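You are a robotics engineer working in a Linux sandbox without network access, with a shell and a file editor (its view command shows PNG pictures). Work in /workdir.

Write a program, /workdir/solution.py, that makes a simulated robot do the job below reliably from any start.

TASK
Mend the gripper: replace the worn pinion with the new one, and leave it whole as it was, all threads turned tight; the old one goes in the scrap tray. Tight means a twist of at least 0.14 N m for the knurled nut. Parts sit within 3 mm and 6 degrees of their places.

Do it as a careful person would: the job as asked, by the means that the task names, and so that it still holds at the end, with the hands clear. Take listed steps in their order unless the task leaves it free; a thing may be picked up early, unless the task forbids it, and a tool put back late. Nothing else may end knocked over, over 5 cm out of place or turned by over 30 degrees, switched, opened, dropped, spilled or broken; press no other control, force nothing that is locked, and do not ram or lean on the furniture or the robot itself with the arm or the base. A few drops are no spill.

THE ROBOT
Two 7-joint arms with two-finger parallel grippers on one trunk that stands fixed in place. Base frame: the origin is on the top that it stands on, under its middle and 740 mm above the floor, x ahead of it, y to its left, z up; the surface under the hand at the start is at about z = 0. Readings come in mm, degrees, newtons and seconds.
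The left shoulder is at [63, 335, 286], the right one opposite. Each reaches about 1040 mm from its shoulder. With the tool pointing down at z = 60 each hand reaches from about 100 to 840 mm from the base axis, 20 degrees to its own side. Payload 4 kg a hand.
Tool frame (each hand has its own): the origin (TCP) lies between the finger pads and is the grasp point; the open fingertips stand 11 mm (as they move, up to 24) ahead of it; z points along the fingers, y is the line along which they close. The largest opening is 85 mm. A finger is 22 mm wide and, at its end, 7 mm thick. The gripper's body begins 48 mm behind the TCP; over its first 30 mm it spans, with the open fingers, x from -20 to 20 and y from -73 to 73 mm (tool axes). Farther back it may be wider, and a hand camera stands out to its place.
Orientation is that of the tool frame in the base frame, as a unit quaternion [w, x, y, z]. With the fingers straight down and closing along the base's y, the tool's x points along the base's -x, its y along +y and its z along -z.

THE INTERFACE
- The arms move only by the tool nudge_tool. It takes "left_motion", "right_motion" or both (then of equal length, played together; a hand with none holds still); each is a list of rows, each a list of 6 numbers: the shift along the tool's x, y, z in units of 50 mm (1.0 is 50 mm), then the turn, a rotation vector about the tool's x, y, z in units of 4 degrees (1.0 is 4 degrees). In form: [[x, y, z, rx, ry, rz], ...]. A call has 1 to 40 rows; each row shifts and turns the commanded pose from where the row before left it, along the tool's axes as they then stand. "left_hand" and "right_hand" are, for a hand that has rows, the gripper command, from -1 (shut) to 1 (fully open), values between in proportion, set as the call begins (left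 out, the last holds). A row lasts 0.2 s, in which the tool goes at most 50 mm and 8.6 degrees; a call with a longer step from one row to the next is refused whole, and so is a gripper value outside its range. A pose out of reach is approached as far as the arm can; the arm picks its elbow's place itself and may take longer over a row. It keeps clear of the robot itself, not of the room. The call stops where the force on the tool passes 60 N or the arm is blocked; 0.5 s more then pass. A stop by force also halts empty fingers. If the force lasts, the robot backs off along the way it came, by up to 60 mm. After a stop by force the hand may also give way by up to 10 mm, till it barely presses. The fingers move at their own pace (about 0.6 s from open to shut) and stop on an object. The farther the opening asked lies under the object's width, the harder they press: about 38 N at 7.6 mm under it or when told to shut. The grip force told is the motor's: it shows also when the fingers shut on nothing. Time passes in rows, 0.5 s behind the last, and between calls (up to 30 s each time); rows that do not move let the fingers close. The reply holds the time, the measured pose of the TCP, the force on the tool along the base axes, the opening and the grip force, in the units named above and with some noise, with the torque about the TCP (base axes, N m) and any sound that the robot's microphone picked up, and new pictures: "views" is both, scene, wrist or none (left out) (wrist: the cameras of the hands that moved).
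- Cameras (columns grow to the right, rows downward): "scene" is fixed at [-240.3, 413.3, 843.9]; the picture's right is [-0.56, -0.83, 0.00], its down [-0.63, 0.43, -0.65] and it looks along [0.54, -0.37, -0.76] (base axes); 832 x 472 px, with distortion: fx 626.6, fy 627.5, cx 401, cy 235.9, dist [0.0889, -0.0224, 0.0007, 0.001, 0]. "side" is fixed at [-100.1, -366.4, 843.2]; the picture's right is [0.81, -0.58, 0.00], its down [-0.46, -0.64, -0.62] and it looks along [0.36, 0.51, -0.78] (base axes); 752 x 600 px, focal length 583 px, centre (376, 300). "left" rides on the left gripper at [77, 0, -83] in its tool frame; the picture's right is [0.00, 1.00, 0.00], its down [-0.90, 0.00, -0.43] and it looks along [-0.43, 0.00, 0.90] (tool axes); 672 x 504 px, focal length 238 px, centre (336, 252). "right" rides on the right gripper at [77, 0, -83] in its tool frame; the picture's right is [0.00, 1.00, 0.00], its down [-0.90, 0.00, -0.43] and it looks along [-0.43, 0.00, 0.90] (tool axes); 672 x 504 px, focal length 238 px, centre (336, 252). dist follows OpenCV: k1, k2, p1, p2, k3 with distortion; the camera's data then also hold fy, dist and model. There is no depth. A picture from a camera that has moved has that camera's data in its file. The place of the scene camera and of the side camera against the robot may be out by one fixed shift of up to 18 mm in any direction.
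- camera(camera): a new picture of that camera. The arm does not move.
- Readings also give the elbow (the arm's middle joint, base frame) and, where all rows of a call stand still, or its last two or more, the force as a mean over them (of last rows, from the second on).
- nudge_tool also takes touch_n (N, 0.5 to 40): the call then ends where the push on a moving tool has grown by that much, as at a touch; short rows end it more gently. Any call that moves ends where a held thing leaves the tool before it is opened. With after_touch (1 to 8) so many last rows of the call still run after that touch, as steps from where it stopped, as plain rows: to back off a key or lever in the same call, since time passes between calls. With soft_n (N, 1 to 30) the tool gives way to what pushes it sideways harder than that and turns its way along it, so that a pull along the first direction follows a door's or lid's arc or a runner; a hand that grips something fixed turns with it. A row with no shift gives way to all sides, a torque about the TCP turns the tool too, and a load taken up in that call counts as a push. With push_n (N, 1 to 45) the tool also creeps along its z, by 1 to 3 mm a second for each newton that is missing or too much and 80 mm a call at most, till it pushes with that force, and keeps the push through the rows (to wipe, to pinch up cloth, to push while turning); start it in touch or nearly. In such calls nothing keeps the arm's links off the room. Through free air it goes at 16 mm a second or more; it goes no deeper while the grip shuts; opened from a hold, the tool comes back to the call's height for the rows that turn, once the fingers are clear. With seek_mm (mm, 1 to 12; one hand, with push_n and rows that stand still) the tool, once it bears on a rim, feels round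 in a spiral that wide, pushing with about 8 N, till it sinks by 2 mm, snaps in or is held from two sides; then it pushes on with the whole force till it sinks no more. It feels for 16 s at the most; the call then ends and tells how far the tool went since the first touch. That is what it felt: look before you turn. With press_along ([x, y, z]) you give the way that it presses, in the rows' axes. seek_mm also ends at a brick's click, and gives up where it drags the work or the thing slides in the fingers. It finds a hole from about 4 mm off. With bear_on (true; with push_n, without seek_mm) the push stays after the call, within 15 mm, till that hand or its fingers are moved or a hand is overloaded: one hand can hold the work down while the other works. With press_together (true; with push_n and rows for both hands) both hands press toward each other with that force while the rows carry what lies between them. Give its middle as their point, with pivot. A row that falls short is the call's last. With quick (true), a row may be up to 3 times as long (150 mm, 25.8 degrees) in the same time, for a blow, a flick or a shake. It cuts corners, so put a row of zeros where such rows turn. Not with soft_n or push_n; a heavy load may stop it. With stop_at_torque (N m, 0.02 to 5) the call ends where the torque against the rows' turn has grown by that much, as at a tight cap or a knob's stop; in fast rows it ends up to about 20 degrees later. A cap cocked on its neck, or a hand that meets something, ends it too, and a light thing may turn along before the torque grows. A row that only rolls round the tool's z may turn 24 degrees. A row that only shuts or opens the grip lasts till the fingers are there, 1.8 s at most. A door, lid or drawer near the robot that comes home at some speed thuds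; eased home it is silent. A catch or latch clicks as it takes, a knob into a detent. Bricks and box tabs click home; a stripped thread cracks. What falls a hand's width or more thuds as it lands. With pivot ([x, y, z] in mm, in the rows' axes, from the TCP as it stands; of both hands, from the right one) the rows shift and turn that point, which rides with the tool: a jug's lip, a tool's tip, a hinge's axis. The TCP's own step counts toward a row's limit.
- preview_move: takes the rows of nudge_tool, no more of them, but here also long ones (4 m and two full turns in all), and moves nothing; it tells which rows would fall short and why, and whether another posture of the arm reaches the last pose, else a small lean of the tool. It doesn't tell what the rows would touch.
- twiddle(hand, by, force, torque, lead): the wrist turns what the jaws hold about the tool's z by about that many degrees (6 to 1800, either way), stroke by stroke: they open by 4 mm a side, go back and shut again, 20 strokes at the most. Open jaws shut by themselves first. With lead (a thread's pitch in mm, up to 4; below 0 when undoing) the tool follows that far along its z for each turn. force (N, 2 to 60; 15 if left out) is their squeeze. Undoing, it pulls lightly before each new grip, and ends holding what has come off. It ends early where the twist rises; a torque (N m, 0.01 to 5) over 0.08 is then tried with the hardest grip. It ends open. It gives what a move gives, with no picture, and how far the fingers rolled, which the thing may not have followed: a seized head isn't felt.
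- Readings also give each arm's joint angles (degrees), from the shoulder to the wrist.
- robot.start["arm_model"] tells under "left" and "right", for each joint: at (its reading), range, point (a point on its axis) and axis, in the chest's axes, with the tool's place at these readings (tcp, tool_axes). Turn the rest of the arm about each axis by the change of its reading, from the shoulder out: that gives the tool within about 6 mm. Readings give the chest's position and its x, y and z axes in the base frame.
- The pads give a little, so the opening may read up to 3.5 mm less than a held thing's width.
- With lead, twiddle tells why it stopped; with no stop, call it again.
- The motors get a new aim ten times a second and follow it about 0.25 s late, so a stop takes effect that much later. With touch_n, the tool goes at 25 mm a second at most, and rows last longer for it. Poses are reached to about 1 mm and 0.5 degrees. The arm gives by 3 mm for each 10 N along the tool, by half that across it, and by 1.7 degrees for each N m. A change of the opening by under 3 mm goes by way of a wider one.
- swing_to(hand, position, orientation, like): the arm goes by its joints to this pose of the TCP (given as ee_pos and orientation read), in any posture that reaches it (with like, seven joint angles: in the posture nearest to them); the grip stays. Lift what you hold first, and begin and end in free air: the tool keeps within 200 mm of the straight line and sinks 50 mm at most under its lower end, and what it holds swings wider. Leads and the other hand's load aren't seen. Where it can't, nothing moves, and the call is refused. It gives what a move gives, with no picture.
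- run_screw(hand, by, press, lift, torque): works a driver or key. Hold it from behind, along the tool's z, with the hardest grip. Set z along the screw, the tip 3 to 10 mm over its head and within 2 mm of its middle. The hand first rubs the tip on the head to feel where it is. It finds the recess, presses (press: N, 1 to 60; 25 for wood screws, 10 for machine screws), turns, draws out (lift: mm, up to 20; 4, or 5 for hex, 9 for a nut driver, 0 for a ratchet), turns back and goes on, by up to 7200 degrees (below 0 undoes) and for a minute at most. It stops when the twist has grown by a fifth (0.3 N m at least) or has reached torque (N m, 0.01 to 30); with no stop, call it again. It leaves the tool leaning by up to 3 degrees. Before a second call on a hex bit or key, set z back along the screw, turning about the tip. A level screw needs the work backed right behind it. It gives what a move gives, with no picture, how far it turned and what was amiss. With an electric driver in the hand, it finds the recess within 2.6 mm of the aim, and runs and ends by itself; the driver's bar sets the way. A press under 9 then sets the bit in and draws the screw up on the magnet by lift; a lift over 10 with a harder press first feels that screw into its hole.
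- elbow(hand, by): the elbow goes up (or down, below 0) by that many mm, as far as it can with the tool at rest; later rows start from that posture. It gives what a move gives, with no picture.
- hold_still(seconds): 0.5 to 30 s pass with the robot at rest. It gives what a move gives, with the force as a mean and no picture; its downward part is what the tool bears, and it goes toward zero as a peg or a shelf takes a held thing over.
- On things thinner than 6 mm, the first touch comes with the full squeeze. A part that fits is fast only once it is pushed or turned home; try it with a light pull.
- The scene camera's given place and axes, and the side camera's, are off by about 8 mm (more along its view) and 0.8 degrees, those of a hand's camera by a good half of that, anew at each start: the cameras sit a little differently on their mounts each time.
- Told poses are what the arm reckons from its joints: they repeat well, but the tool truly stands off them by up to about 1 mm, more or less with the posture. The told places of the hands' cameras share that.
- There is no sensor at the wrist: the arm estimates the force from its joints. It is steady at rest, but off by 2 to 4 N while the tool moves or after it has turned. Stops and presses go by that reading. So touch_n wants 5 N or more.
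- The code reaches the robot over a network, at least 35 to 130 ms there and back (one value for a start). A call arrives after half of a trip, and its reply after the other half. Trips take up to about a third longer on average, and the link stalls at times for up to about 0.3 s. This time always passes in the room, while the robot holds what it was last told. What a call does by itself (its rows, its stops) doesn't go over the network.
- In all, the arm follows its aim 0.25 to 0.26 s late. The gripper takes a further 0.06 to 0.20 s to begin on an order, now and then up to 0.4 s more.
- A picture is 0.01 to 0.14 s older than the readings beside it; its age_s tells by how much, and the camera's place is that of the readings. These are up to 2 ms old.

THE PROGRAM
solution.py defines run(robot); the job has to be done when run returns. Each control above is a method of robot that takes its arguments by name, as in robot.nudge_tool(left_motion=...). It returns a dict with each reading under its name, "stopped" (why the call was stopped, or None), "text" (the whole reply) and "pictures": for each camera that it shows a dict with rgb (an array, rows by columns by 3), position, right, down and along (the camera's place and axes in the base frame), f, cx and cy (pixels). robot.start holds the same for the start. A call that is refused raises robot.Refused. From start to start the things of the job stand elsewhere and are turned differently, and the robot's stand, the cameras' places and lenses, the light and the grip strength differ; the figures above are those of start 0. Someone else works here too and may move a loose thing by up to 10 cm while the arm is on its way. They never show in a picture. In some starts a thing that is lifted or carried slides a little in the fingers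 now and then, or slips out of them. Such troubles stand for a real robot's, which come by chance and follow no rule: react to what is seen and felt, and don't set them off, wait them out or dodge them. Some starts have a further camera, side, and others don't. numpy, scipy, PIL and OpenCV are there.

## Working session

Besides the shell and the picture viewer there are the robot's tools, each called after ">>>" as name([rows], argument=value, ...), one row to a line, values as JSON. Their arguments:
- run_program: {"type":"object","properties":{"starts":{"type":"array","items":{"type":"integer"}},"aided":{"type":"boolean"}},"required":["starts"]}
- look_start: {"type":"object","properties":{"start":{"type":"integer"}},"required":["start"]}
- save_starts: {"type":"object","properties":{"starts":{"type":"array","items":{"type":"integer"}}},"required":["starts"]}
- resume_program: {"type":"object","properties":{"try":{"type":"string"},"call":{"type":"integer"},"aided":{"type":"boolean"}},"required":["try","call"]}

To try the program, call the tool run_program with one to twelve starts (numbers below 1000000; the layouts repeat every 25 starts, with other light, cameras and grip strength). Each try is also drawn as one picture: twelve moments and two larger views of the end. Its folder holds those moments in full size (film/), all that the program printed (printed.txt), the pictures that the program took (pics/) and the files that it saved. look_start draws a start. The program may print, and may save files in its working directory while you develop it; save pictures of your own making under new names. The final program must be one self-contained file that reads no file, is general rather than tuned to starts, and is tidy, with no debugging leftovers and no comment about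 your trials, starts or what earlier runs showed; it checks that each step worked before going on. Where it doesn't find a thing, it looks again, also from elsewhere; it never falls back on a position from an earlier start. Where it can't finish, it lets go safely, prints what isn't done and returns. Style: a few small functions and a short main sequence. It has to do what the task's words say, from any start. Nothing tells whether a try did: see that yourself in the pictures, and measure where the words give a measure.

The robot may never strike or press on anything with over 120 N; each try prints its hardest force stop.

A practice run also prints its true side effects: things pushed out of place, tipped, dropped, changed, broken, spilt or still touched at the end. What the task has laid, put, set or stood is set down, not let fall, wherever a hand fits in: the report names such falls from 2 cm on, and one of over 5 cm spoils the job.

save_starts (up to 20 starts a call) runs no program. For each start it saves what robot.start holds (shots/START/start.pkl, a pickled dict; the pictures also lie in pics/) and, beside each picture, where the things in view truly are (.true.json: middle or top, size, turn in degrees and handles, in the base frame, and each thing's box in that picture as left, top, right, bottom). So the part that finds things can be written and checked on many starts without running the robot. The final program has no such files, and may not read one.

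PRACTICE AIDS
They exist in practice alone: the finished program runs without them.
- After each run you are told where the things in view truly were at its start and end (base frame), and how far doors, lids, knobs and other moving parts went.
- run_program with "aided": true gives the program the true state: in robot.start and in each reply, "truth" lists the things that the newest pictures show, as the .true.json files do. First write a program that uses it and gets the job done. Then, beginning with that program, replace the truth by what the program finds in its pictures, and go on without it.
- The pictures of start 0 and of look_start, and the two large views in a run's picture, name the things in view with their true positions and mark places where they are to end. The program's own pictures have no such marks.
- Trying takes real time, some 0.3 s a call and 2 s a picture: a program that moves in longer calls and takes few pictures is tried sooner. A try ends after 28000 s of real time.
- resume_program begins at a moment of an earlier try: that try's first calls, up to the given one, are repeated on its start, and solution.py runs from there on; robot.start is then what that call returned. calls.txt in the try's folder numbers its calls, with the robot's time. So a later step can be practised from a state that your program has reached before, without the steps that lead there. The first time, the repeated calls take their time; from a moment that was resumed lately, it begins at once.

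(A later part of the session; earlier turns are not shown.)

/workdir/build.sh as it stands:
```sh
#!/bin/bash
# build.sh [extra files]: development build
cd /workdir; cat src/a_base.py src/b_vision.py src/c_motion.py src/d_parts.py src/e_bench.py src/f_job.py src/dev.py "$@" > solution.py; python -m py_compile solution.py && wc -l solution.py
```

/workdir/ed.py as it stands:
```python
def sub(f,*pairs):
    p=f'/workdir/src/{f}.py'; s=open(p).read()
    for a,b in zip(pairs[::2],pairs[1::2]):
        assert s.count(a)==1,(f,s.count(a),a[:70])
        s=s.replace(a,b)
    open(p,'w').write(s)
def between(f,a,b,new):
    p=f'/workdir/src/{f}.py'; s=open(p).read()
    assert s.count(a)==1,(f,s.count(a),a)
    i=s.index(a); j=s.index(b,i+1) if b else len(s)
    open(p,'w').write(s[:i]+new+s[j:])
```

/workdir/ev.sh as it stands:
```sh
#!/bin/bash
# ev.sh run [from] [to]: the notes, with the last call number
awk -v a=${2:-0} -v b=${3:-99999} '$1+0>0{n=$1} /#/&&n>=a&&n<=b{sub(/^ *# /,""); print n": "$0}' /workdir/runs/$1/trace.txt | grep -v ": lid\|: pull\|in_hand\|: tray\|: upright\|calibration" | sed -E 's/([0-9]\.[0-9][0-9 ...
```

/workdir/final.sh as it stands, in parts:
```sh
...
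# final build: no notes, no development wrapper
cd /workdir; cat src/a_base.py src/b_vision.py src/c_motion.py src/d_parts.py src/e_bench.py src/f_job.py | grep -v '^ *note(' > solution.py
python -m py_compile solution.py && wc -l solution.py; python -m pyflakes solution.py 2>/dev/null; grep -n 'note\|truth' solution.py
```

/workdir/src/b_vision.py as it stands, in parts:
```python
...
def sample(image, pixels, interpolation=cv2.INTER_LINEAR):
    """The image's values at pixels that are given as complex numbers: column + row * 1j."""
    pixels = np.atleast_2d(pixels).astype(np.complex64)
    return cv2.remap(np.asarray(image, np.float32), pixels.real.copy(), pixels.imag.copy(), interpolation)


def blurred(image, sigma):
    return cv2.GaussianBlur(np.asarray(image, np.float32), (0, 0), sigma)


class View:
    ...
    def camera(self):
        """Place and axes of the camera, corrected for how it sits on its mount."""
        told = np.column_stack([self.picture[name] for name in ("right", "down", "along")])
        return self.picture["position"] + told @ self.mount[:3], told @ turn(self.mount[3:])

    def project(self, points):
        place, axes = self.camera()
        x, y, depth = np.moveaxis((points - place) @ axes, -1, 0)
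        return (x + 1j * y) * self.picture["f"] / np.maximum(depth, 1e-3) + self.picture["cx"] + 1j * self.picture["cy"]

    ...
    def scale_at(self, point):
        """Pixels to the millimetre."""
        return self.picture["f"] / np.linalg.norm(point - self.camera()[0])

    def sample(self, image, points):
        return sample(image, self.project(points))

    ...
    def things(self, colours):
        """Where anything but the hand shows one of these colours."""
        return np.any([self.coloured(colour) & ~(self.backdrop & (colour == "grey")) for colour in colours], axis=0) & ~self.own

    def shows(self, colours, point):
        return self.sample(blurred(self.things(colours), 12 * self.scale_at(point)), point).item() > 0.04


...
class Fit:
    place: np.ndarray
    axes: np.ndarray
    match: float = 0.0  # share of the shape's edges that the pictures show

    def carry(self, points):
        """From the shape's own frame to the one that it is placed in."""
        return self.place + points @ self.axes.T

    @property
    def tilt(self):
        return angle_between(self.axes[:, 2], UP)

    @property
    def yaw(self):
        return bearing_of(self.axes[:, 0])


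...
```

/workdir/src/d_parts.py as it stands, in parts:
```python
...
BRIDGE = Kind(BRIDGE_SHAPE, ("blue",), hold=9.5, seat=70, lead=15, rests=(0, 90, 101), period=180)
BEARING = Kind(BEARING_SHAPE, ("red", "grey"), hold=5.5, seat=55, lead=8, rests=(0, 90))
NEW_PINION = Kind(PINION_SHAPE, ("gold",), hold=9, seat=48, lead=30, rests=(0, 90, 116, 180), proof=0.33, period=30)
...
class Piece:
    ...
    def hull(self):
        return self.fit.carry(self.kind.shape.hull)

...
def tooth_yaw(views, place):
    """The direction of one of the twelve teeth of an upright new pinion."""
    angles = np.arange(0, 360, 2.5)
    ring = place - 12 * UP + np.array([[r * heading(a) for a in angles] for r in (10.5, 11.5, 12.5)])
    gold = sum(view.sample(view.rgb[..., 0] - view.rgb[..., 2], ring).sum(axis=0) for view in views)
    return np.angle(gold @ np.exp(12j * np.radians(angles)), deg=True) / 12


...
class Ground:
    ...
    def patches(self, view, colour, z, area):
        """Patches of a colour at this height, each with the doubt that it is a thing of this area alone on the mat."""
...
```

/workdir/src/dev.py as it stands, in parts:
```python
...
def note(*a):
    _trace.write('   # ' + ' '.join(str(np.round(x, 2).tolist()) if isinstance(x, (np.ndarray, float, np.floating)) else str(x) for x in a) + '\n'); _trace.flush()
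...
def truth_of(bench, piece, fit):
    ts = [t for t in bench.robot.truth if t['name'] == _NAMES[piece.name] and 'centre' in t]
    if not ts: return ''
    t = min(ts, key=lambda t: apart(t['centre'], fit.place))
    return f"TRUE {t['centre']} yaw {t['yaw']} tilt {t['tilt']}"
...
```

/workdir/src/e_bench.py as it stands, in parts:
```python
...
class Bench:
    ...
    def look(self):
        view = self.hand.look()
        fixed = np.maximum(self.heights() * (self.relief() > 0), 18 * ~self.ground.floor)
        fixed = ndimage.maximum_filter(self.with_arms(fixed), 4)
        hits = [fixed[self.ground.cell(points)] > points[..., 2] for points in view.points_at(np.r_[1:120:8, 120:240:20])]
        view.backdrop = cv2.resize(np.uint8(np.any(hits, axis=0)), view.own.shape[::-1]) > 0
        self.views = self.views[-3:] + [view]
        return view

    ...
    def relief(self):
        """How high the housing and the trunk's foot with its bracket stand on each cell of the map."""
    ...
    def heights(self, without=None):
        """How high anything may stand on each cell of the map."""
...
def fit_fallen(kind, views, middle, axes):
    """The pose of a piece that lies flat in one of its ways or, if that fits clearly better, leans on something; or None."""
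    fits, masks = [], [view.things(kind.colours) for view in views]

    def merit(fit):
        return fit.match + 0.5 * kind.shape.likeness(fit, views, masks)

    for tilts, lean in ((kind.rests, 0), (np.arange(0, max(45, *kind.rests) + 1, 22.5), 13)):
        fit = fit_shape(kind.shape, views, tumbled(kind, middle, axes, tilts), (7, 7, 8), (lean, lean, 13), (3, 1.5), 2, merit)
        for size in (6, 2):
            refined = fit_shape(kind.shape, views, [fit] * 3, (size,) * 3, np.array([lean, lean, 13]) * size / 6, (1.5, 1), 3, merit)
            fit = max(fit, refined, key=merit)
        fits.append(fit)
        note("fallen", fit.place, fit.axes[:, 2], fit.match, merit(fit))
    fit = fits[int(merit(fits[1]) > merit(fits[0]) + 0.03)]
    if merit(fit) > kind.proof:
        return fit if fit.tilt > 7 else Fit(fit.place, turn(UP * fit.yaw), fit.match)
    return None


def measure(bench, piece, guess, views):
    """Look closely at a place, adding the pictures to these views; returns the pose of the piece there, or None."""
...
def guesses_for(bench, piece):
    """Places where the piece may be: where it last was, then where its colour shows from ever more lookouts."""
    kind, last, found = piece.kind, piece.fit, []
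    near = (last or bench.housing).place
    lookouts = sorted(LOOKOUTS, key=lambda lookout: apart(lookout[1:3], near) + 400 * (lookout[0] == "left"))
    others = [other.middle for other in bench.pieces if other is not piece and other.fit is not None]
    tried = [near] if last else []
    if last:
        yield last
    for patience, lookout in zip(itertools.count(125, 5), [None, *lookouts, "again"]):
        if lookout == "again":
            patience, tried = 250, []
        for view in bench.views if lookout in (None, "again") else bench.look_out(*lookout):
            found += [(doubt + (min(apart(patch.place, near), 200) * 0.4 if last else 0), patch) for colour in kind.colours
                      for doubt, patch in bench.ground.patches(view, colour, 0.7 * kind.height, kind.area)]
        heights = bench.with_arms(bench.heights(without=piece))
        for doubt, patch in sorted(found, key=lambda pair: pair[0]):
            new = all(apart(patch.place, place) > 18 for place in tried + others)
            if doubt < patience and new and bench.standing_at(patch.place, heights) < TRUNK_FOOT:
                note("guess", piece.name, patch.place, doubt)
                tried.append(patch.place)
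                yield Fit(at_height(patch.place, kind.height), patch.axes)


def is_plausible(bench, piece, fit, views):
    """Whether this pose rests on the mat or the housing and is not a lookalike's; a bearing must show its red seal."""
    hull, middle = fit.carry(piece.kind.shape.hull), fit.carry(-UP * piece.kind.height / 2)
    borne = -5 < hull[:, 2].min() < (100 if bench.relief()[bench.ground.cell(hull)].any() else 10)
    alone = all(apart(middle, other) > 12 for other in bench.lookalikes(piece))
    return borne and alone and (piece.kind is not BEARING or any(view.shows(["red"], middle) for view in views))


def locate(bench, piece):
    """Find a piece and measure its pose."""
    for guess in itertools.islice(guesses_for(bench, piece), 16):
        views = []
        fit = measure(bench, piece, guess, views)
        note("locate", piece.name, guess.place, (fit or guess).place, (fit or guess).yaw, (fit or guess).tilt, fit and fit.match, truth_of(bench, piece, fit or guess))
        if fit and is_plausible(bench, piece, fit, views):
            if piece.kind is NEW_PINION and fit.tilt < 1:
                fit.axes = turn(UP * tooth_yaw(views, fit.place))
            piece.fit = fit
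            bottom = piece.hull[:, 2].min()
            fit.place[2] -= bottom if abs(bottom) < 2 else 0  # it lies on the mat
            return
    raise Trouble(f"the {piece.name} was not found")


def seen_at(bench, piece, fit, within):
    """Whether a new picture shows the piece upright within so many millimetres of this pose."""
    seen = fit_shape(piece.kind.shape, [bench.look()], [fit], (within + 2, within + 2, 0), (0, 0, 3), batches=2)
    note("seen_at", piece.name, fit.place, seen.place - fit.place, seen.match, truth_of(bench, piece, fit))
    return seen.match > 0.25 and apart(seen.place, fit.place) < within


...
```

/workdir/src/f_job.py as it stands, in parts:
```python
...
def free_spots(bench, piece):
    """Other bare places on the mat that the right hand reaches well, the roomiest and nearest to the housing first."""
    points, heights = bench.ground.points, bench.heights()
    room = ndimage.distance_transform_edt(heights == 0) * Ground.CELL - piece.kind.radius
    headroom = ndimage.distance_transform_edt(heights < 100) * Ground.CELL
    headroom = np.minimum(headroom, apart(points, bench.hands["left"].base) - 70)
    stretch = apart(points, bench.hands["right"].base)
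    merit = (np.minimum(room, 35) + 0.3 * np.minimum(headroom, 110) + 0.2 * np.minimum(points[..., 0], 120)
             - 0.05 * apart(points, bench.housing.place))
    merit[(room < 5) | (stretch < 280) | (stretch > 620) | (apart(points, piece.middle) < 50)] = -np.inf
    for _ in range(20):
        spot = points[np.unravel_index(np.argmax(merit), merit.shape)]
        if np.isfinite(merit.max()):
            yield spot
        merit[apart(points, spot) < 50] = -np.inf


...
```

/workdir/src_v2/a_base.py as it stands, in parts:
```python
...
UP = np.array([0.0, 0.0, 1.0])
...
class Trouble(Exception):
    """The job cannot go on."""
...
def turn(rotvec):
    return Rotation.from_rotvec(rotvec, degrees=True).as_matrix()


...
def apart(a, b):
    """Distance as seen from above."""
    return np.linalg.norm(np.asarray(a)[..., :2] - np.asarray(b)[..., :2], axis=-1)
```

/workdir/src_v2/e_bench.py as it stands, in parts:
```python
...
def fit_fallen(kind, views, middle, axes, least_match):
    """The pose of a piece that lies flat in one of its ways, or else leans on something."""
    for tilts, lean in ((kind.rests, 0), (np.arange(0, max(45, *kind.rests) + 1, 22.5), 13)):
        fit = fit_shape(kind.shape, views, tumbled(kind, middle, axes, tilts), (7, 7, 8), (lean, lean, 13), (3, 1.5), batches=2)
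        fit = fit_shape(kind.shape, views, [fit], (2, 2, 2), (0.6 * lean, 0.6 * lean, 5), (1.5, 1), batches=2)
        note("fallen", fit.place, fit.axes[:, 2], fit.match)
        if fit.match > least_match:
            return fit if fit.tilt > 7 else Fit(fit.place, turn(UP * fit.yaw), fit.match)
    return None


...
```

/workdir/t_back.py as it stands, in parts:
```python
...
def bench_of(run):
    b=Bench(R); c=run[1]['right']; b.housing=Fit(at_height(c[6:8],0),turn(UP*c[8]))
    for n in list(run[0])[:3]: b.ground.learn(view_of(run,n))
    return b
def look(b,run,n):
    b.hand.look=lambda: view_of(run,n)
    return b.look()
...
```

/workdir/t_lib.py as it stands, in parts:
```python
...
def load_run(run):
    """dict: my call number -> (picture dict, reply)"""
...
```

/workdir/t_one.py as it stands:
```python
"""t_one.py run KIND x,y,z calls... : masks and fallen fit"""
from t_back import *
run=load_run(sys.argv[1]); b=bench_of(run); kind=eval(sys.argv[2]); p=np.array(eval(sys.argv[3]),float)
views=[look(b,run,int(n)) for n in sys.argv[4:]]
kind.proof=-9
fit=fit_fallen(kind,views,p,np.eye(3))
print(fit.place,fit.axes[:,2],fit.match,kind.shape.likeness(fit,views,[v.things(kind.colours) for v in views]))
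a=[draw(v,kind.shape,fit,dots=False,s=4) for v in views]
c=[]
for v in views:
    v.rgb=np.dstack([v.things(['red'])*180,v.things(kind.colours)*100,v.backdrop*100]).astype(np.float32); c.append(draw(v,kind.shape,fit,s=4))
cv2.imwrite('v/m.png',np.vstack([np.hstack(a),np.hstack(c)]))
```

View /workdir/v/m.png

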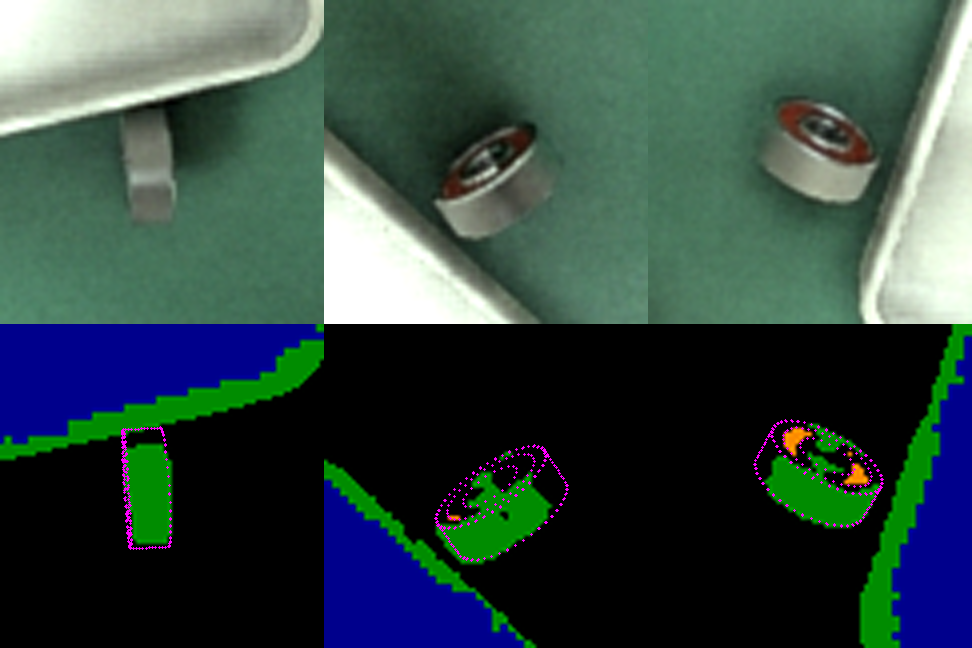

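```bash
cd /workdir && cat > e18.py <<'EOF'
from ed import *
sub('b_vision', '''    "gold":''', '''    "seal": (10, 22, (0.3, 1.0), 25),
    "gold":''',
'''    def shows(self, colours, point):
        return self.sample(blurred(self.things(colours), 12 * self.scale_at(point)), point).item() > 0.04
''', '''    def shows(self, colours, point, share=0.04):
        return self.sample(blurred(self.things(colours), 12 * self.scale_at(point)), point).item() > share
''')
sub('d_parts', '("red", "grey")', '("seal", "grey")')
sub('e_bench', '''        fixed = np.maximum(self.heights() * (self.relief() > 0), 18 * ~self.ground.floor)
''', '''        fixed = np.maximum(self.heights() * (self.relief() > 0), 18 * ndimage.maximum_filter(~self.ground.floor, 5))
''', '''view.shows(["red"], middle)''', '''view.shows(["seal"], middle, 0.015)''')
sub('f_job', '''    headroom = np.minimum(headroom, apart(points, bench.hands["left"].base) - 70)
''', '''    room[apart(points, bench.hands["left"].base) < 170] = 0
''')
EOF
python e18.py; cat >> t_one.py <<'EOF'
EOF
sed -i "s/\['red'\]/['seal']/; s/^a=\[draw/print([round(v.sample(blurred(v.things(['seal']),12*v.scale_at(p)),p).item(),3) for v in views])\na=[draw/" t_one.py
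python t_one.py 024_start120 BEARING 215,240,10.5 393 397 401; cp v/m.png v/m1.png; ./ev.sh 021_start14 255 290 | head; python t_one.py 024_start120 NUT 122,133,15 317 321 325;  python t_one.py 024_start120 BEARING 122,133,15 317 321 325; grep " camer " runs/024_start120/trace.txt | awk '$1>313 && $1<=333 {print $1}'
```

```text
[218.11 239.18  10.55] [ 0.98 -0.19  0.  ] 0.3619433930990379 0.5786013
[0.0, 0.02, 0.049]
255: locate bearing [122.0,160.0,7.0] [120.99,161.06,7.01] -15.33 0.0 0.47 TRUE [122.0,162.0,4.0] yaw -105.0 tilt 0
263: INJECT bearing [153.48,115.89,114.0] [-25.43,87.47,114.0]
265: MISHAP bearing dropped on purpose
273: locate bearing [173.97,57.45,28.6] [173.97,57.45,28.6] 0.75 0.0 None TRUE [151.0,125.0,4.0] yaw 60.0 tilt 180
273: guess bearing [120.89,160.11,4.9] 46.23
279: locate bearing [120.89,160.11,7.0] [120.89,160.11,7.0] 10.34 0.0 None TRUE [151.0,125.0,4.0] yaw 60.0 tilt 180
279: guess bearing [269.28,154.48,4.9] 54.41
[122.57 133.01  29.66] [0. 0. 1.] 0.7003088783601238 0.60472137
[0.0, 0.0, 0.0]
[122.6  132.97  29.6 ] [0. 0. 1.] 0.36960403108085293 0.71202326
[0.0, 0.0, 0.0]
317
321
325
329
333
```

View /workdir/v/m1.png

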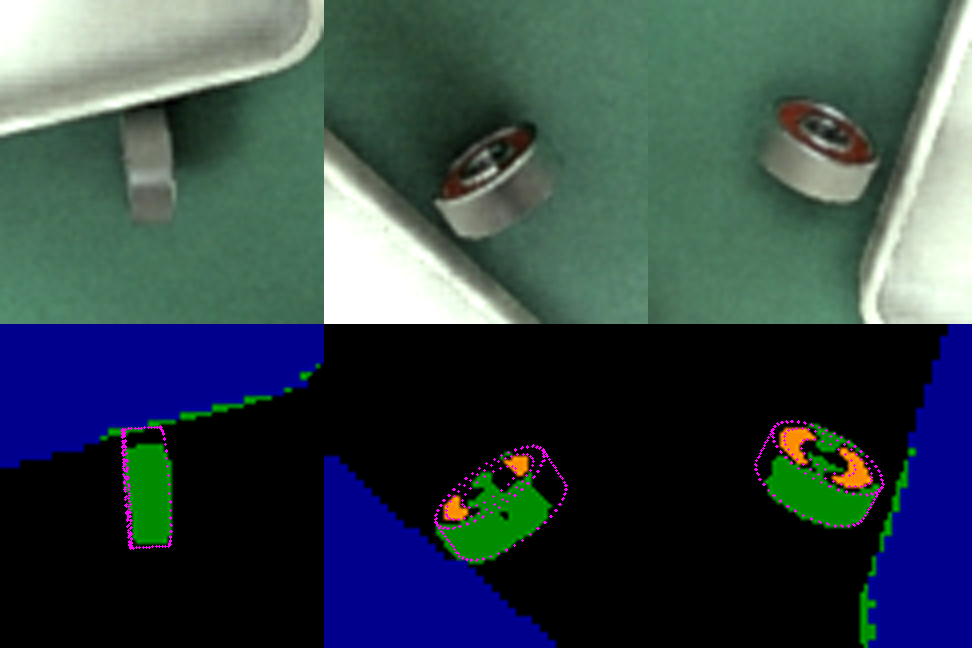

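```bash
cd /workdir && cat > e19.py <<'EOF'
from ed import *
sub('b_vision', '"seal": (10, 22,', '"seal": (8, 19,',
'''    match: float = 0.0  # share of the shape's edges that the pictures show
''', '''    match: float = 0.0  # share of the shape's edges that the pictures show
    doubt: float = 0.0  # by how much the pictures fall short of proving it
''',
'''    def sample(self, image, points):
''', '''    def in_line(self, a, b):
        """Whether two points nearly cover each other in this picture."""
        return abs(self.project(a) - self.project(b)) < 17 * self.scale_at(b)

    def sample(self, image, points):
''')
sub('e_bench', '''leans on something; or None."""''', '''leans on something."""''',
'''    if merit(fit) > kind.proof:
        return fit if fit.tilt > 7 else Fit(fit.place, turn(UP * fit.yaw), fit.match)
    return None
''', '''    return Fit(fit.place, fit.axes if fit.tilt > 7 else turn(UP * fit.yaw), fit.match, kind.proof - merit(fit))
''',
'''                      for doubt, patch in bench.ground.patches(view, colour, 0.7 * kind.height, kind.area)]
''', '''                      for doubt, patch in bench.ground.patches(view, colour, 0.7 * kind.height, kind.area)
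                      if not any(view.in_line(patch.place, other) for other in others)]
''',
'''for place in tried + others)''', '''for place in tried)''')
between('e_bench', 'def locate(bench, piece):', 'def seen_at', '''def locate(bench, piece):
    """Find a piece and measure its pose; if no pose is beyond doubt, take the best that comes near."""
    fits = []
    for guess in itertools.islice(guesses_for(bench, piece), 16):
        views = []
        fit = measure(bench, piece, guess, views)
        note("locate", piece.name, guess.place, (fit or guess).place, (fit or guess).yaw, (fit or guess).tilt, fit and (round(fit.match, 2), round(fit.doubt, 2)), truth_of(bench, piece, fit or guess))
        if fit and fit.doubt < 0.15 and is_plausible(bench, piece, fit, views):
            if piece.kind is NEW_PINION and fit.tilt < 1:
                fit.axes = turn(UP * tooth_yaw(views, fit.place))
            fits.append(fit)
            if fit.doubt <= 0:
                break
    if not fits:
        raise Trouble(f"the {piece.name} was not found")
    piece.fit = min(fits, key=lambda fit: fit.doubt)
    bottom = piece.hull[:, 2].min()
    piece.fit.place[2] -= bottom if abs(bottom) < 2 else 0  # it lies on the mat


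''')
EOF
python e19.py; python t_one.py 024_start120 BEARING 215,240,10.5 393 397 401; grep -n "hands_for\|def use" src/*.py | head -20; cat > t_guess.py <<'EOF'
from t_back import *
run=load_run('024_start120'); b=bench_of(run); kind=BEARING
others=[np.array(p,float) for p in ((122,133,15),(246,168,15),(245,-58,19),(214,-158,15),(210,37,37))]
for n in [k for k in run[0] if 230<k<320 or k>400]:
    v=look(b,run,n)
    print(n,v.camera()[0].round(),[(col[0],round(d),p.place[:2].round().astype(int).tolist()) for col in kind.colours for d,p in b.ground.patches(v,col,0.7*kind.height,kind.area) if d<130 and not any(v.in_line(p.place,o) for o in others)])
EOF
python t_guess.py | cut -c1-200
```

```text
[218.11 239.18  10.55] [ 0.98 -0.19  0.  ] 0.3619433930990379 0.5684399
[0.0, 0.016, 0.045]
src/e_bench.py:161:    def hands_for(self, point):
src/e_bench.py:168:    def use(self, hand):
src/e_bench.py:283:    bench.use(bench.hands_for(guess.place)[0])
src/f_job.py:113:        for hand in bench.hands_for(piece.middle):
232 [ 294. -129.  418.] [('g', 40, [187, 177])]
236 [151. 268. 184.] [('s', 0, [182, 181]), ('g', 52, [176, 182]), ('g', 96, [189, 178])]
242 [-11. 265. 183.] [('s', 55, [187, 185]), ('g', 0, [286, 156])]
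259 [338. 315. 143.] [('g', 27, [58, -142]), ('g', 0, [85, -191]), ('g', 86, [81, -104])]
263 [324. 291. 170.] []
268 [208. 214. 170.] [('s', 0, [181, 182]), ('g', 0, [182, 182])]
287 [269.  91. 200.] [('s', 27, [180, 183]), ('g', 66, [125, 10]), ('g', 0, [180, 183]), ('g', 116, [381, -161])]
291 [199. 261. 155.] [('s', 0, [181, 181]), ('g', 8, [183, 179])]
295 [106. 158. 155.] [('s', 0, [182, 183]), ('g', 0, [182, 181])]
309 [180. 141. 198.] []
313 [276.  29. 198.] []
317 [107. 187. 155.] [('s', 74, [214, 239]), ('g', 39, [222, 240]), ('g', 0, [273, 164])]
401 [138. 220. 162.] [('g', 25, [220, 244])]
405 [282. 103. 417.] [('g', 33, [212, 245])]
408 [225. 229. 392.] [('g', 33, [214, 244])]
411 [ 181. -341.  161.] []
415 [ 181. -342.  161.] []
419 [391. 168. 416.] [('g', 36, [209, 244]), ('g', 38, [426, 322])]
422 [393. 386. 175.] []
426 [407. 313. 236.] [('g', 25, [207, 243])]
430 [ 294. -130.  416.] [('g', 23, [213, 245]), ('g', 125, [370, 546])]
434 [238. 273. 438.] [('g', 29, [215, 245])]
437 [ 203. -343.  159.] []
441 [ 203. -343.  159.] []
446 [ 364. -124.  415.] [('g', 73, [209, 245]), ('g', 0, [238, 187])]
450 [ 408. -289.  415.] [('g', 0, [105, 158]), ('g', 98, [210, 246]), ('g', 0, [237, 195])]
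454 [190. 335. 163.] [('g', 31, [217, 243])]
458 [234. 202. 163.] [('g', 0, [102, 120]), ('g', 23, [214, 243])]
463 [102. 231. 162.] [('s', 17, [216, 240]), ('g', 29, [227, 246])]
472 [211. -12. 408.] []
475 [367. 162. 408.] [('g', 25, [209, 247]), ('g', 25, [362, -146])]
480 [ 427. -192.  169.] []
484 [288. -91. 168.] []
490 [401. 467. 408.] []
495 [263.  53. 178.] [('g', 0, [243, 188])]
499 [347. 126. 168.] [('s', 55, [211, 243]), ('g', 25, [205, 244]), ('g', 86, [356, -178]), ('g', 70, [387, -157])]
503 [ 343. -315.  151.] []
510 [ 259. -329.  160.] []
517 [250. -64. 179.] []
521 [ 359. -157.  169.] [('s', 128, [248, -221]), ('g', 4, [230, 221])]
```

```bash
cd /workdir && cat > e20.py <<'EOF'
from ed import *
sub('b_vision', '''        return abs(self.project(a) - self.project(b)) < 17 * self.scale_at(b)
''', '''        eye = self.camera()[0]
        return np.linalg.norm(np.cross(a - eye, b - eye)) < 18 * np.linalg.norm(a - eye)
''')
EOF
python e20.py; python t_guess.py | grep -v "\[\]" | cut -c1-150 | tail -22 | awk '{$2="";$3="";$4=""; print}' | tr '\n' ' '; ./build.sh
```

```text
242    [('s', 55, [187, 185])] 259    [('g', 27, [58, -142]), ('g', 0, [85, -191]), ('g', 86, [81, -104])] 268    [('s', 0, [181, 182]), ('g', 0, [182, 182])] 287    [('s', 27, [180, 183]), ('g', 66, [125, 10]), ('g', 0, [180, 183]), ('g', 116, [381, -161])] 291    [('s', 0, [181, 181]), ('g', 8, [183, 179])] 295    [('s', 0, [182, 183]), ('g', 0, [182, 181])] 317    [('s', 74, [214, 239]), ('g', 39, [222, 240])] 401    [('g', 25, [220, 244])] 405    [('g', 33, [212, 245])] 408    [('g', 33, [214, 244])] 419    [('g', 36, [209, 244]), ('g', 38, [426, 322])] 426    [('g', 25, [207, 243])] 430    416.] [('g', 23, [213, 245]), ('g', 125, [370, 546])] 434    [('g', 29, [215, 245])] 446    415.]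 [('g', 73, [209, 245])] 450    415.] [('g', 98, [210, 246])] 454    [('g', 31, [217, 243])] 458    [('g', 23, [214, 243])] 463    [('s', 17, [216, 240]), ('g', 29, [227, 246])] 475    [('g', 25, [209, 247]), ('g', 25, [362, -146])] 499    [('s', 55, [211, 243]), ('g', 25, [205, 244]), ('g', 86, [356, -178]), ('g', 70, [387, -157])] 521    169.] [('s', 128, [248, -221])] 1486 solution.py
```

>>> run_program(starts=[120,123,124,125,126,127,128,129,130,131,132,133], aided=true)

```text
start 120: the program ran to its end; ended at 842 s after 443 calls; force stops 0; side effects: none; picture: runs/025_start120/film.png
truly, at the start (base frame, mm): gripper housing middle [210.0, 37.0, 34.0], turned -104.0 degrees; finger rack middle [201.0, 29.0, 52.0], turned -104.0 degrees; finger rack middle [218.0, 45.0, 52.0], turned 76.0 degrees; pinion middle [73.0, 236.0, 11.0], turned 144.0 degrees; bearing bridge middle [210.0, 37.0, 61.0], turned -104.0 degrees; knurled nut middle [174.0, 46.0, 73.0], turned -104.0 degrees; knurled nut middle [246.0, 28.0, 73.0], turned -104.0 degrees; worn pinion middle [210.0, 37.0, 37.0], turned -104.0 degrees; scrap tray top [200.0, -170.0, 4.0], turned 90.0 degrees; leaflet middle [447.0, 83.0, 133.0], turned -97.0 degrees; scrap tray middle [200.0, -170.0, 8.0], turned -90.0 degrees; spares dish middle [200.0, 320.0, 8.0], turned -90.0 degrees
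truly, at the end (base frame, mm): gripper housing middle [209.0, 37.0, 34.0], turned -104.0 degrees; finger rack middle [200.0, 29.0, 52.0], turned -104.0 degrees; finger rack middle [218.0, 44.0, 52.0], turned 77.0 degrees; pinion middle [209.0, 37.0, 37.0], turned -134.0 degrees; bearing bridge middle [209.0, 37.0, 61.0], turned -104.0 degrees; knurled nut middle [173.0, 46.0, 73.0], turned 153.0 degrees; knurled nut middle [245.0, 28.0, 73.0], turned 160.0 degrees; worn pinion middle [213.0, -158.0, 15.0], turned -111.0 degrees; scrap tray top [200.0, -170.0, 4.0], turned 90.0 degrees; spares dish middle [200.0, 320.0, 8.0], turned -90.0 degrees
real 912 sim 841.9 calls 443 MB 212

start 123: the program ran to its end; ended at 768 s after 410 calls; force stops 0; side effects: none; picture: runs/025_start123/film.png
truly, at the start (base frame, mm): gripper housing middle [177.0, 88.0, 34.0], turned -60.0 degrees; finger rack middle [177.0, 76.0, 52.0], turned -60.0 degrees; finger rack middle [178.0, 100.0, 52.0], turned 120.0 degrees; pinion middle [21.0, 152.0, 11.0], turned -54.0 degrees; bearing bridge middle [177.0, 88.0, 61.0], turned -60.0 degrees; knurled nut middle [145.0, 70.0, 73.0], turned -60.0 degrees; knurled nut middle [210.0, 106.0, 73.0], turned -60.0 degrees; worn pinion middle [177.0, 88.0, 37.0], turned -60.0 degrees; scrap tray top [200.0, -170.0, 4.0], turned 90.0 degrees; leaflet middle [437.0, -3.0, 133.0], turned -83.0 degrees; spares dish middle [200.0, 320.0, 8.0], turned -90.0 degrees; scrap tray middle [200.0, -170.0, 8.0], turned -90.0 degrees
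truly, at the end (base frame, mm): gripper housing middle [178.0, 88.0, 34.0], turned -60.0 degrees; finger rack middle [176.0, 78.0, 52.0], turned -60.0 degrees; finger rack middle [179.0, 98.0, 52.0], turned 120.0 degrees; pinion middle [177.0, 88.0, 37.0], turned -68.0 degrees; bearing bridge middle [178.0, 87.0, 61.0], turned -60.0 degrees; knurled nut middle [145.0, 70.0, 73.0], turned -161.0 degrees; knurled nut middle [210.0, 106.0, 73.0], turned -164.0 degrees; worn pinion middle [215.0, -157.0, 15.0], turned -112.0 degrees; scrap tray top [200.0, -170.0, 4.0], turned 90.0 degrees; spares dish middle [200.0, 320.0, 8.0], turned -90.0 degrees
real 841 sim 767.6 calls 410 MB 212

start 124: the program ran to its end; ended at 813 s after 424 calls; force stops 0; side effects: none; picture: runs/025_start124/film.png
truly, at the start (base frame, mm): gripper housing middle [177.0, 44.0, 34.0], turned -126.0 degrees; finger rack middle [165.0, 40.0, 52.0], turned -126.0 degrees; finger rack middle [188.0, 48.0, 52.0], turned 54.0 degrees; pinion middle [287.0, 322.0, 11.0], turned -159.0 degrees; bearing bridge middle [177.0, 44.0, 61.0], turned -126.0 degrees; knurled nut middle [147.0, 66.0, 73.0], turned -126.0 degrees; knurled nut middle [206.0, 22.0, 73.0], turned -126.0 degrees; worn pinion middle [177.0, 44.0, 37.0], turned -126.0 degrees; scrap tray top [200.0, -170.0, 4.0], turned 90.0 degrees; leaflet middle [446.0, 53.0, 133.0], turned -78.0 degrees; scrap tray middle [200.0, -170.0, 8.0], turned -90.0 degrees; spares dish middle [200.0, 320.0, 8.0], turned -90.0 degrees
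truly, at the end (base frame, mm): gripper housing middle [177.0, 44.0, 34.0], turned -126.0 degrees; finger rack middle [165.0, 39.0, 52.0], turned -126.0 degrees; finger rack middle [188.0, 48.0, 52.0], turned 54.0 degrees; pinion middle [177.0, 44.0, 37.0], turned -97.0 degrees; bearing bridge middle [178.0, 44.0, 61.0], turned -126.0 degrees; knurled nut middle [147.0, 66.0, 73.0], turned 135.0 degrees; knurled nut middle [206.0, 22.0, 73.0], turned 130.0 degrees; worn pinion middle [215.0, -157.0, 15.0], turned -159.0 degrees; scrap tray top [200.0, -170.0, 4.0], turned 90.0 degrees; spares dish middle [200.0, 320.0, 8.0], turned -90.0 degrees
real 875 sim 812.6 calls 424 MB 212

start 125: the program ran to its end; ended at 854 s after 476 calls; force stops 0; side effects: none; picture: runs/025_start125/film.png
truly, at the start (base frame, mm): gripper housing middle [216.0, 82.0, 34.0], turned -49.0 degrees; finger rack middle [217.0, 70.0, 52.0], turned -49.0 degrees; finger rack middle [214.0, 94.0, 52.0], turned 131.0 degrees; pinion middle [31.0, 81.0, 11.0], turned 100.0 degrees; bearing bridge middle [216.0, 82.0, 61.0], turned -49.0 degrees; knurled nut middle [188.0, 58.0, 73.0], turned -49.0 degrees; knurled nut middle [244.0, 107.0, 73.0], turned -49.0 degrees; worn pinion middle [216.0, 82.0, 37.0], turned -49.0 degrees; scrap tray top [200.0, -170.0, 4.0], turned 90.0 degrees; leaflet middle [466.0, 98.0, 133.0], turned -80.0 degrees; scrap tray middle [200.0, -170.0, 8.0], turned -90.0 degrees; spares dish middle [200.0, 320.0, 8.0], turned -90.0 degrees
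truly, at the end (base frame, mm): gripper housing middle [216.0, 82.0, 34.0], turned -49.0 degrees; finger rack middle [218.0, 70.0, 52.0], turned -49.0 degrees; finger rack middle [215.0, 94.0, 52.0], turned 131.0 degrees; pinion middle [217.0, 83.0, 37.0], turned 101.0 degrees; bearing bridge middle [216.0, 81.0, 61.0], turned -49.0 degrees; knurled nut middle [188.0, 58.0, 73.0], turned -150.0 degrees; knurled nut middle [244.0, 107.0, 73.0], turned -120.0 degrees; worn pinion middle [214.0, -156.0, 15.0], turned -112.0 degrees; scrap tray top [200.0, -170.0, 4.0], turned 90.0 degrees; spares dish middle [200.0, 320.0, 8.0], turned -90.0 degrees
The new pinion: it does not go on.
real 962 sim 854.4 calls 476 MB 213

start 126: the program ran to its end; ended at 779 s after 406 calls; force stops 0; side effects: none; picture: runs/025_start126/film.png
truly, at the start (base frame, mm): gripper housing middle [162.0, 69.0, 34.0], turned -97.0 degrees; finger rack middle [154.0, 60.0, 52.0], turned -97.0 degrees; finger rack middle [170.0, 78.0, 52.0], turned 83.0 degrees; pinion middle [284.0, 13.0, 11.0], turned 133.0 degrees; bearing bridge middle [162.0, 69.0, 61.0], turned -97.0 degrees; knurled nut middle [125.0, 73.0, 73.0], turned -97.0 degrees; knurled nut middle [199.0, 64.0, 73.0], turned -97.0 degrees; worn pinion middle [162.0, 69.0, 37.0], turned -97.0 degrees; scrap tray top [200.0, -170.0, 4.0], turned 90.0 degrees; leaflet middle [430.0, 1.0, 133.0], turned -89.0 degrees; scrap tray middle [200.0, -170.0, 8.0], turned -90.0 degrees; spares dish middle [200.0, 320.0, 8.0], turned -90.0 degrees
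truly, at the end (base frame, mm): gripper housing middle [162.0, 69.0, 34.0], turned -97.0 degrees; finger rack middle [154.0, 59.0, 52.0], turned -97.0 degrees; finger rack middle [170.0, 78.0, 52.0], turned 83.0 degrees; pinion middle [162.0, 69.0, 37.0], turned 114.0 degrees; bearing bridge middle [162.0, 69.0, 61.0], turned -97.0 degrees; knurled nut middle [125.0, 73.0, 73.0], turned 154.0 degrees; knurled nut middle [199.0, 64.0, 73.0], turned 172.0 degrees; worn pinion middle [212.0, -156.0, 15.0], turned -109.0 degrees; scrap tray top [200.0, -170.0, 4.0], turned 90.0 degrees; spares dish middle [200.0, 320.0, 8.0], turned -90.0 degrees
real 860 sim 778.8 calls 406 MB 209

start 127: the program ran to its end; ended at 808 s after 433 calls; force stops 0; side effects: none; picture: runs/025_start127/film.png
truly, at the start (base frame, mm): gripper housing middle [245.0, 79.0, 34.0], turned -98.0 degrees; finger rack middle [237.0, 70.0, 52.0], turned -98.0 degrees; finger rack middle [253.0, 88.0, 52.0], turned 82.0 degrees; pinion middle [103.0, 35.0, 11.0], turned 48.0 degrees; bearing bridge middle [245.0, 79.0, 61.0], turned -98.0 degrees; knurled nut middle [208.0, 84.0, 73.0], turned -98.0 degrees; knurled nut middle [281.0, 73.0, 73.0], turned -98.0 degrees; worn pinion middle [245.0, 79.0, 37.0], turned -98.0 degrees; scrap tray top [200.0, -170.0, 4.0], turned 90.0 degrees; leaflet middle [459.0, 138.0, 133.0], turned -89.0 degrees; scrap tray middle [200.0, -170.0, 8.0], turned -90.0 degrees
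truly, at the end (base frame, mm): gripper housing middle [245.0, 78.0, 34.0], turned -99.0 degrees; finger rack middle [237.0, 70.0, 52.0], turned -99.0 degrees; finger rack middle [253.0, 87.0, 52.0], turned 82.0 degrees; pinion middle [245.0, 79.0, 37.0], turned 52.0 degrees; bearing bridge middle [245.0, 78.0, 61.0], turned -98.0 degrees; knurled nut middle [208.0, 84.0, 73.0], turned 99.0 degrees; knurled nut middle [281.0, 73.0, 73.0], turned 164.0 degrees; worn pinion middle [213.0, -157.0, 15.0], turned -112.0 degrees; scrap tray top [200.0, -170.0, 4.0], turned 90.0 degrees; spares dish middle [200.0, 320.0, 8.0], turned -90.0 degrees; leaflet middle [459.0, 138.0, 133.0], turned -89.0 degrees
real 897 sim 808.0 calls 433 MB 213

start 128: the program ran to its end; ended at 796 s after 425 calls; force stops 0; side effects: none; picture: runs/025_start128/film.png
truly, at the start (base frame, mm): gripper housing middle [170.0, 81.0, 34.0], turned -66.0 degrees; finger rack middle [168.0, 70.0, 52.0], turned -66.0 degrees; finger rack middle [172.0, 93.0, 52.0], turned 114.0 degrees; pinion middle [211.0, 454.0, 11.0], turned -27.0 degrees; bearing bridge middle [170.0, 81.0, 61.0], turned -66.0 degrees; knurled nut middle [136.0, 67.0, 73.0], turned -66.0 degrees; knurled nut middle [204.0, 96.0, 73.0], turned -66.0 degrees; worn pinion middle [170.0, 81.0, 37.0], turned -66.0 degrees; scrap tray top [200.0, -170.0, 4.0], turned 90.0 degrees; leaflet middle [431.0, 104.0, 133.0], turned -84.0 degrees; spares dish middle [200.0, 320.0, 8.0], turned -90.0 degrees; scrap tray middle [200.0, -170.0, 8.0], turned -90.0 degrees
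truly, at the end (base frame, mm): gripper housing middle [170.0, 81.0, 34.0], turned -67.0 degrees; finger rack middle [167.0, 71.0, 52.0], turned -67.0 degrees; finger rack middle [173.0, 92.0, 52.0], turned 113.0 degrees; pinion middle [171.0, 81.0, 37.0], turned 16.0 degrees; bearing bridge middle [171.0, 81.0, 61.0], turned -67.0 degrees; knurled nut middle [136.0, 67.0, 73.0], turned -178.0 degrees; knurled nut middle [204.0, 96.0, 73.0], turned -158.0 degrees; worn pinion middle [214.0, -157.0, 15.0], turned -111.0 degrees; scrap tray top [200.0, -170.0, 4.0], turned 90.0 degrees; spares dish middle [200.0, 320.0, 8.0], turned -90.0 degrees
real 878 sim 795.8 calls 425 MB 212

start 129: the program ran to its end; ended at 955 s after 514 calls; force stops 0; side effects: none; picture: runs/025_start129/film.png
truly, at the start (base frame, mm): gripper housing middle [238.0, 39.0, 34.0], turned -74.0 degrees; finger rack middle [234.0, 28.0, 52.0], turned -74.0 degrees; finger rack middle [241.0, 51.0, 52.0], turned 106.0 degrees; pinion middle [124.0, 96.0, 11.0], turned 11.0 degrees; bearing bridge middle [238.0, 39.0, 61.0], turned -74.0 degrees; knurled nut middle [202.0, 29.0, 73.0], turned -74.0 degrees; knurled nut middle [273.0, 49.0, 73.0], turned -74.0 degrees; worn pinion middle [238.0, 39.0, 37.0], turned -74.0 degrees; scrap tray top [200.0, -170.0, 4.0], turned 90.0 degrees; leaflet middle [464.0, 51.0, 133.0], turned -94.0 degrees; scrap tray middle [200.0, -170.0, 8.0], turned -90.0 degrees; spares dish middle [200.0, 320.0, 8.0], turned -90.0 degrees
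truly, at the end (base frame, mm): gripper housing middle [237.0, 40.0, 34.0], turned -75.0 degrees; finger rack middle [233.0, 28.0, 52.0], turned -75.0 degrees; finger rack middle [240.0, 52.0, 52.0], turned 105.0 degrees; pinion middle [236.0, 39.0, 37.0], turned -44.0 degrees; bearing bridge middle [236.0, 39.0, 61.0], turned -75.0 degrees; knurled nut middle [201.0, 30.0, 73.0], turned 178.0 degrees; knurled nut middle [272.0, 49.0, 73.0], turned -168.0 degrees; worn pinion middle [215.0, -157.0, 15.0], turned -113.0 degrees; scrap tray top [200.0, -170.0, 4.0], turned 90.0 degrees; spares dish middle [200.0, 320.0, 8.0], turned -90.0 degrees
The worn pinion: it is no longer in the fingers.
The new pinion: it slipped out of the fingers.
real 1107 sim 954.8 calls 514 MB 212

start 130: the program ran to its end; ended at 1088 s after 522 calls; force stops 0; side effects: none; picture: runs/025_start130/film.png
truly, at the start (base frame, mm): gripper housing middle [156.0, 67.0, 34.0], turned -101.0 degrees; finger rack middle [147.0, 59.0, 52.0], turned -101.0 degrees; finger rack middle [164.0, 76.0, 52.0], turned 79.0 degrees; pinion middle [201.0, 208.0, 11.0], turned 6.0 degrees; bearing bridge middle [156.0, 67.0, 61.0], turned -101.0 degrees; knurled nut middle [120.0, 74.0, 73.0], turned -101.0 degrees; knurled nut middle [192.0, 60.0, 73.0], turned -101.0 degrees; worn pinion middle [156.0, 67.0, 37.0], turned -101.0 degrees; scrap tray top [200.0, -170.0, 4.0], turned 90.0 degrees; leaflet middle [435.0, 100.0, 133.0], turned -90.0 degrees; scrap tray middle [200.0, -170.0, 8.0], turned -90.0 degrees; spares dish middle [200.0, 320.0, 8.0], turned -90.0 degrees
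truly, at the end (base frame, mm): gripper housing middle [156.0, 67.0, 34.0], turned -102.0 degrees; finger rack middle [147.0, 58.0, 52.0], turned -101.0 degrees; finger rack middle [164.0, 75.0, 52.0], turned 79.0 degrees; pinion middle [156.0, 67.0, 37.0], turned -12.0 degrees; bearing bridge middle [155.0, 67.0, 61.0], turned -102.0 degrees; knurled nut middle [120.0, 74.0, 73.0], turned -86.0 degrees; knurled nut middle [192.0, 59.0, 73.0], turned 155.0 degrees; worn pinion middle [213.0, -157.0, 15.0], turned -111.0 degrees; scrap tray top [200.0, -170.0, 4.0], turned 90.0 degrees; spares dish middle [200.0, 320.0, 8.0], turned -90.0 degrees
The first nut: the fingers did not close on it.
The first nut: the fingers did not close on it.
real 1343 sim 1087.7 calls 522 MB 212

start 131: the program ran to its end; ended at 810 s after 444 calls; force stops 0; side effects: none; picture: runs/025_start131/film.png
truly, at the start (base frame, mm): gripper housing middle [225.0, 49.0, 34.0], turned -66.0 degrees; finger rack middle [223.0, 37.0, 52.0], turned -66.0 degrees; finger rack middle [227.0, 60.0, 52.0], turned 114.0 degrees; pinion middle [57.0, 242.0, 11.0], turned 130.0 degrees; bearing bridge middle [225.0, 49.0, 61.0], turned -66.0 degrees; knurled nut middle [191.0, 34.0, 73.0], turned -66.0 degrees; knurled nut middle [259.0, 64.0, 73.0], turned -66.0 degrees; worn pinion middle [225.0, 49.0, 37.0], turned -66.0 degrees; scrap tray top [200.0, -170.0, 4.0], turned 90.0 degrees; leaflet middle [474.0, 37.0, 133.0], turned -98.0 degrees; scrap tray middle [200.0, -170.0, 8.0], turned -90.0 degrees; spares dish middle [200.0, 320.0, 8.0], turned -90.0 degrees
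truly, at the end (base frame, mm): gripper housing middle [225.0, 48.0, 34.0], turned -66.0 degrees; finger rack middle [223.0, 37.0, 52.0], turned -66.0 degrees; finger rack middle [227.0, 60.0, 52.0], turned 114.0 degrees; pinion middle [225.0, 49.0, 37.0], turned 144.0 degrees; bearing bridge middle [225.0, 49.0, 61.0], turned -66.0 degrees; knurled nut middle [191.0, 33.0, 73.0], turned -156.0 degrees; knurled nut middle [259.0, 63.0, 73.0], turned -167.0 degrees; worn pinion middle [214.0, -157.0, 15.0], turned -111.0 degrees; scrap tray top [200.0, -170.0, 4.0], turned 90.0 degrees; spares dish middle [200.0, 320.0, 8.0], turned -90.0 degrees
real 876 sim 810.0 calls 444 MB 212

start 132: the program ran to its end; ended at 772 s after 416 calls; force stops 0; side effects: none; picture: runs/025_start132/film.png
truly, at the start (base frame, mm): gripper housing middle [162.0, -32.0, 34.0], turned -66.0 degrees; finger rack middle [160.0, -43.0, 52.0], turned -66.0 degrees; finger rack middle [163.0, -20.0, 52.0], turned 114.0 degrees; pinion middle [284.0, 146.0, 11.0], turned -23.0 degrees; bearing bridge middle [162.0, -32.0, 61.0], turned -66.0 degrees; knurled nut middle [128.0, -47.0, 73.0], turned -66.0 degrees; knurled nut middle [195.0, -16.0, 73.0], turned -66.0 degrees; worn pinion middle [162.0, -32.0, 37.0], turned -66.0 degrees; scrap tray top [200.0, -270.0, 4.0], turned 90.0 degrees; leaflet middle [460.0, -59.0, 133.0], turned -80.0 degrees; scrap tray middle [200.0, -270.0, 8.0], turned -90.0 degrees
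truly, at the end (base frame, mm): gripper housing middle [162.0, -32.0, 34.0], turned -66.0 degrees; finger rack middle [160.0, -44.0, 52.0], turned -66.0 degrees; finger rack middle [164.0, -20.0, 52.0], turned 114.0 degrees; pinion middle [162.0, -32.0, 37.0], turned -35.0 degrees; bearing bridge middle [162.0, -32.0, 61.0], turned -66.0 degrees; knurled nut middle [129.0, -47.0, 73.0], turned -174.0 degrees; knurled nut middle [196.0, -17.0, 73.0], turned -158.0 degrees; worn pinion middle [219.0, -265.0, 15.0], turned -140.0 degrees; scrap tray top [200.0, -270.0, 4.0], turned 90.0 degrees; scrap tray middle [200.0, -270.0, 8.0], turned -90.0 degrees; spares dish middle [200.0, 220.0, 8.0], turned -90.0 degrees
real 831 sim 772.4 calls 416 MB 212

start 133: the program ran to its end; ended at 832 s after 433 calls; force stops 0; side effects: none; picture: runs/025_start133/film.png
truly, at the start (base frame, mm): gripper housing middle [192.0, 58.0, 34.0], turned -117.0 degrees; finger rack middle [182.0, 52.0, 52.0], turned -117.0 degrees; finger rack middle [202.0, 63.0, 52.0], turned 63.0 degrees; pinion middle [26.0, 106.0, 11.0], turned 90.0 degrees; bearing bridge middle [192.0, 58.0, 61.0], turned -117.0 degrees; knurled nut middle [159.0, 74.0, 73.0], turned -117.0 degrees; knurled nut middle [225.0, 41.0, 73.0], turned -117.0 degrees; worn pinion middle [192.0, 58.0, 37.0], turned -117.0 degrees; scrap tray top [200.0, -170.0, 4.0], turned 90.0 degrees; leaflet middle [457.0, -12.0, 133.0], turned -100.0 degrees; scrap tray middle [200.0, -170.0, 8.0], turned -90.0 degrees; spares dish middle [200.0, 320.0, 8.0], turned -90.0 degrees
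truly, at the end (base frame, mm): gripper housing middle [192.0, 57.0, 34.0], turned -117.0 degrees; finger rack middle [181.0, 51.0, 52.0], turned -117.0 degrees; finger rack middle [203.0, 63.0, 52.0], turned 63.0 degrees; pinion middle [192.0, 57.0, 37.0], turned 92.0 degrees; bearing bridge middle [192.0, 58.0, 61.0], turned -118.0 degrees; knurled nut middle [159.0, 74.0, 73.0], turned 173.0 degrees; knurled nut middle [225.0, 41.0, 73.0], turned 133.0 degrees; worn pinion middle [215.0, -158.0, 15.0], turned -159.0 degrees; scrap tray top [200.0, -170.0, 4.0], turned 90.0 degrees; spares dish middle [200.0, 320.0, 8.0], turned -90.0 degrees
The bridge: the fingers did not close on it.
real 918 sim 831.5 calls 433 MB 209
```

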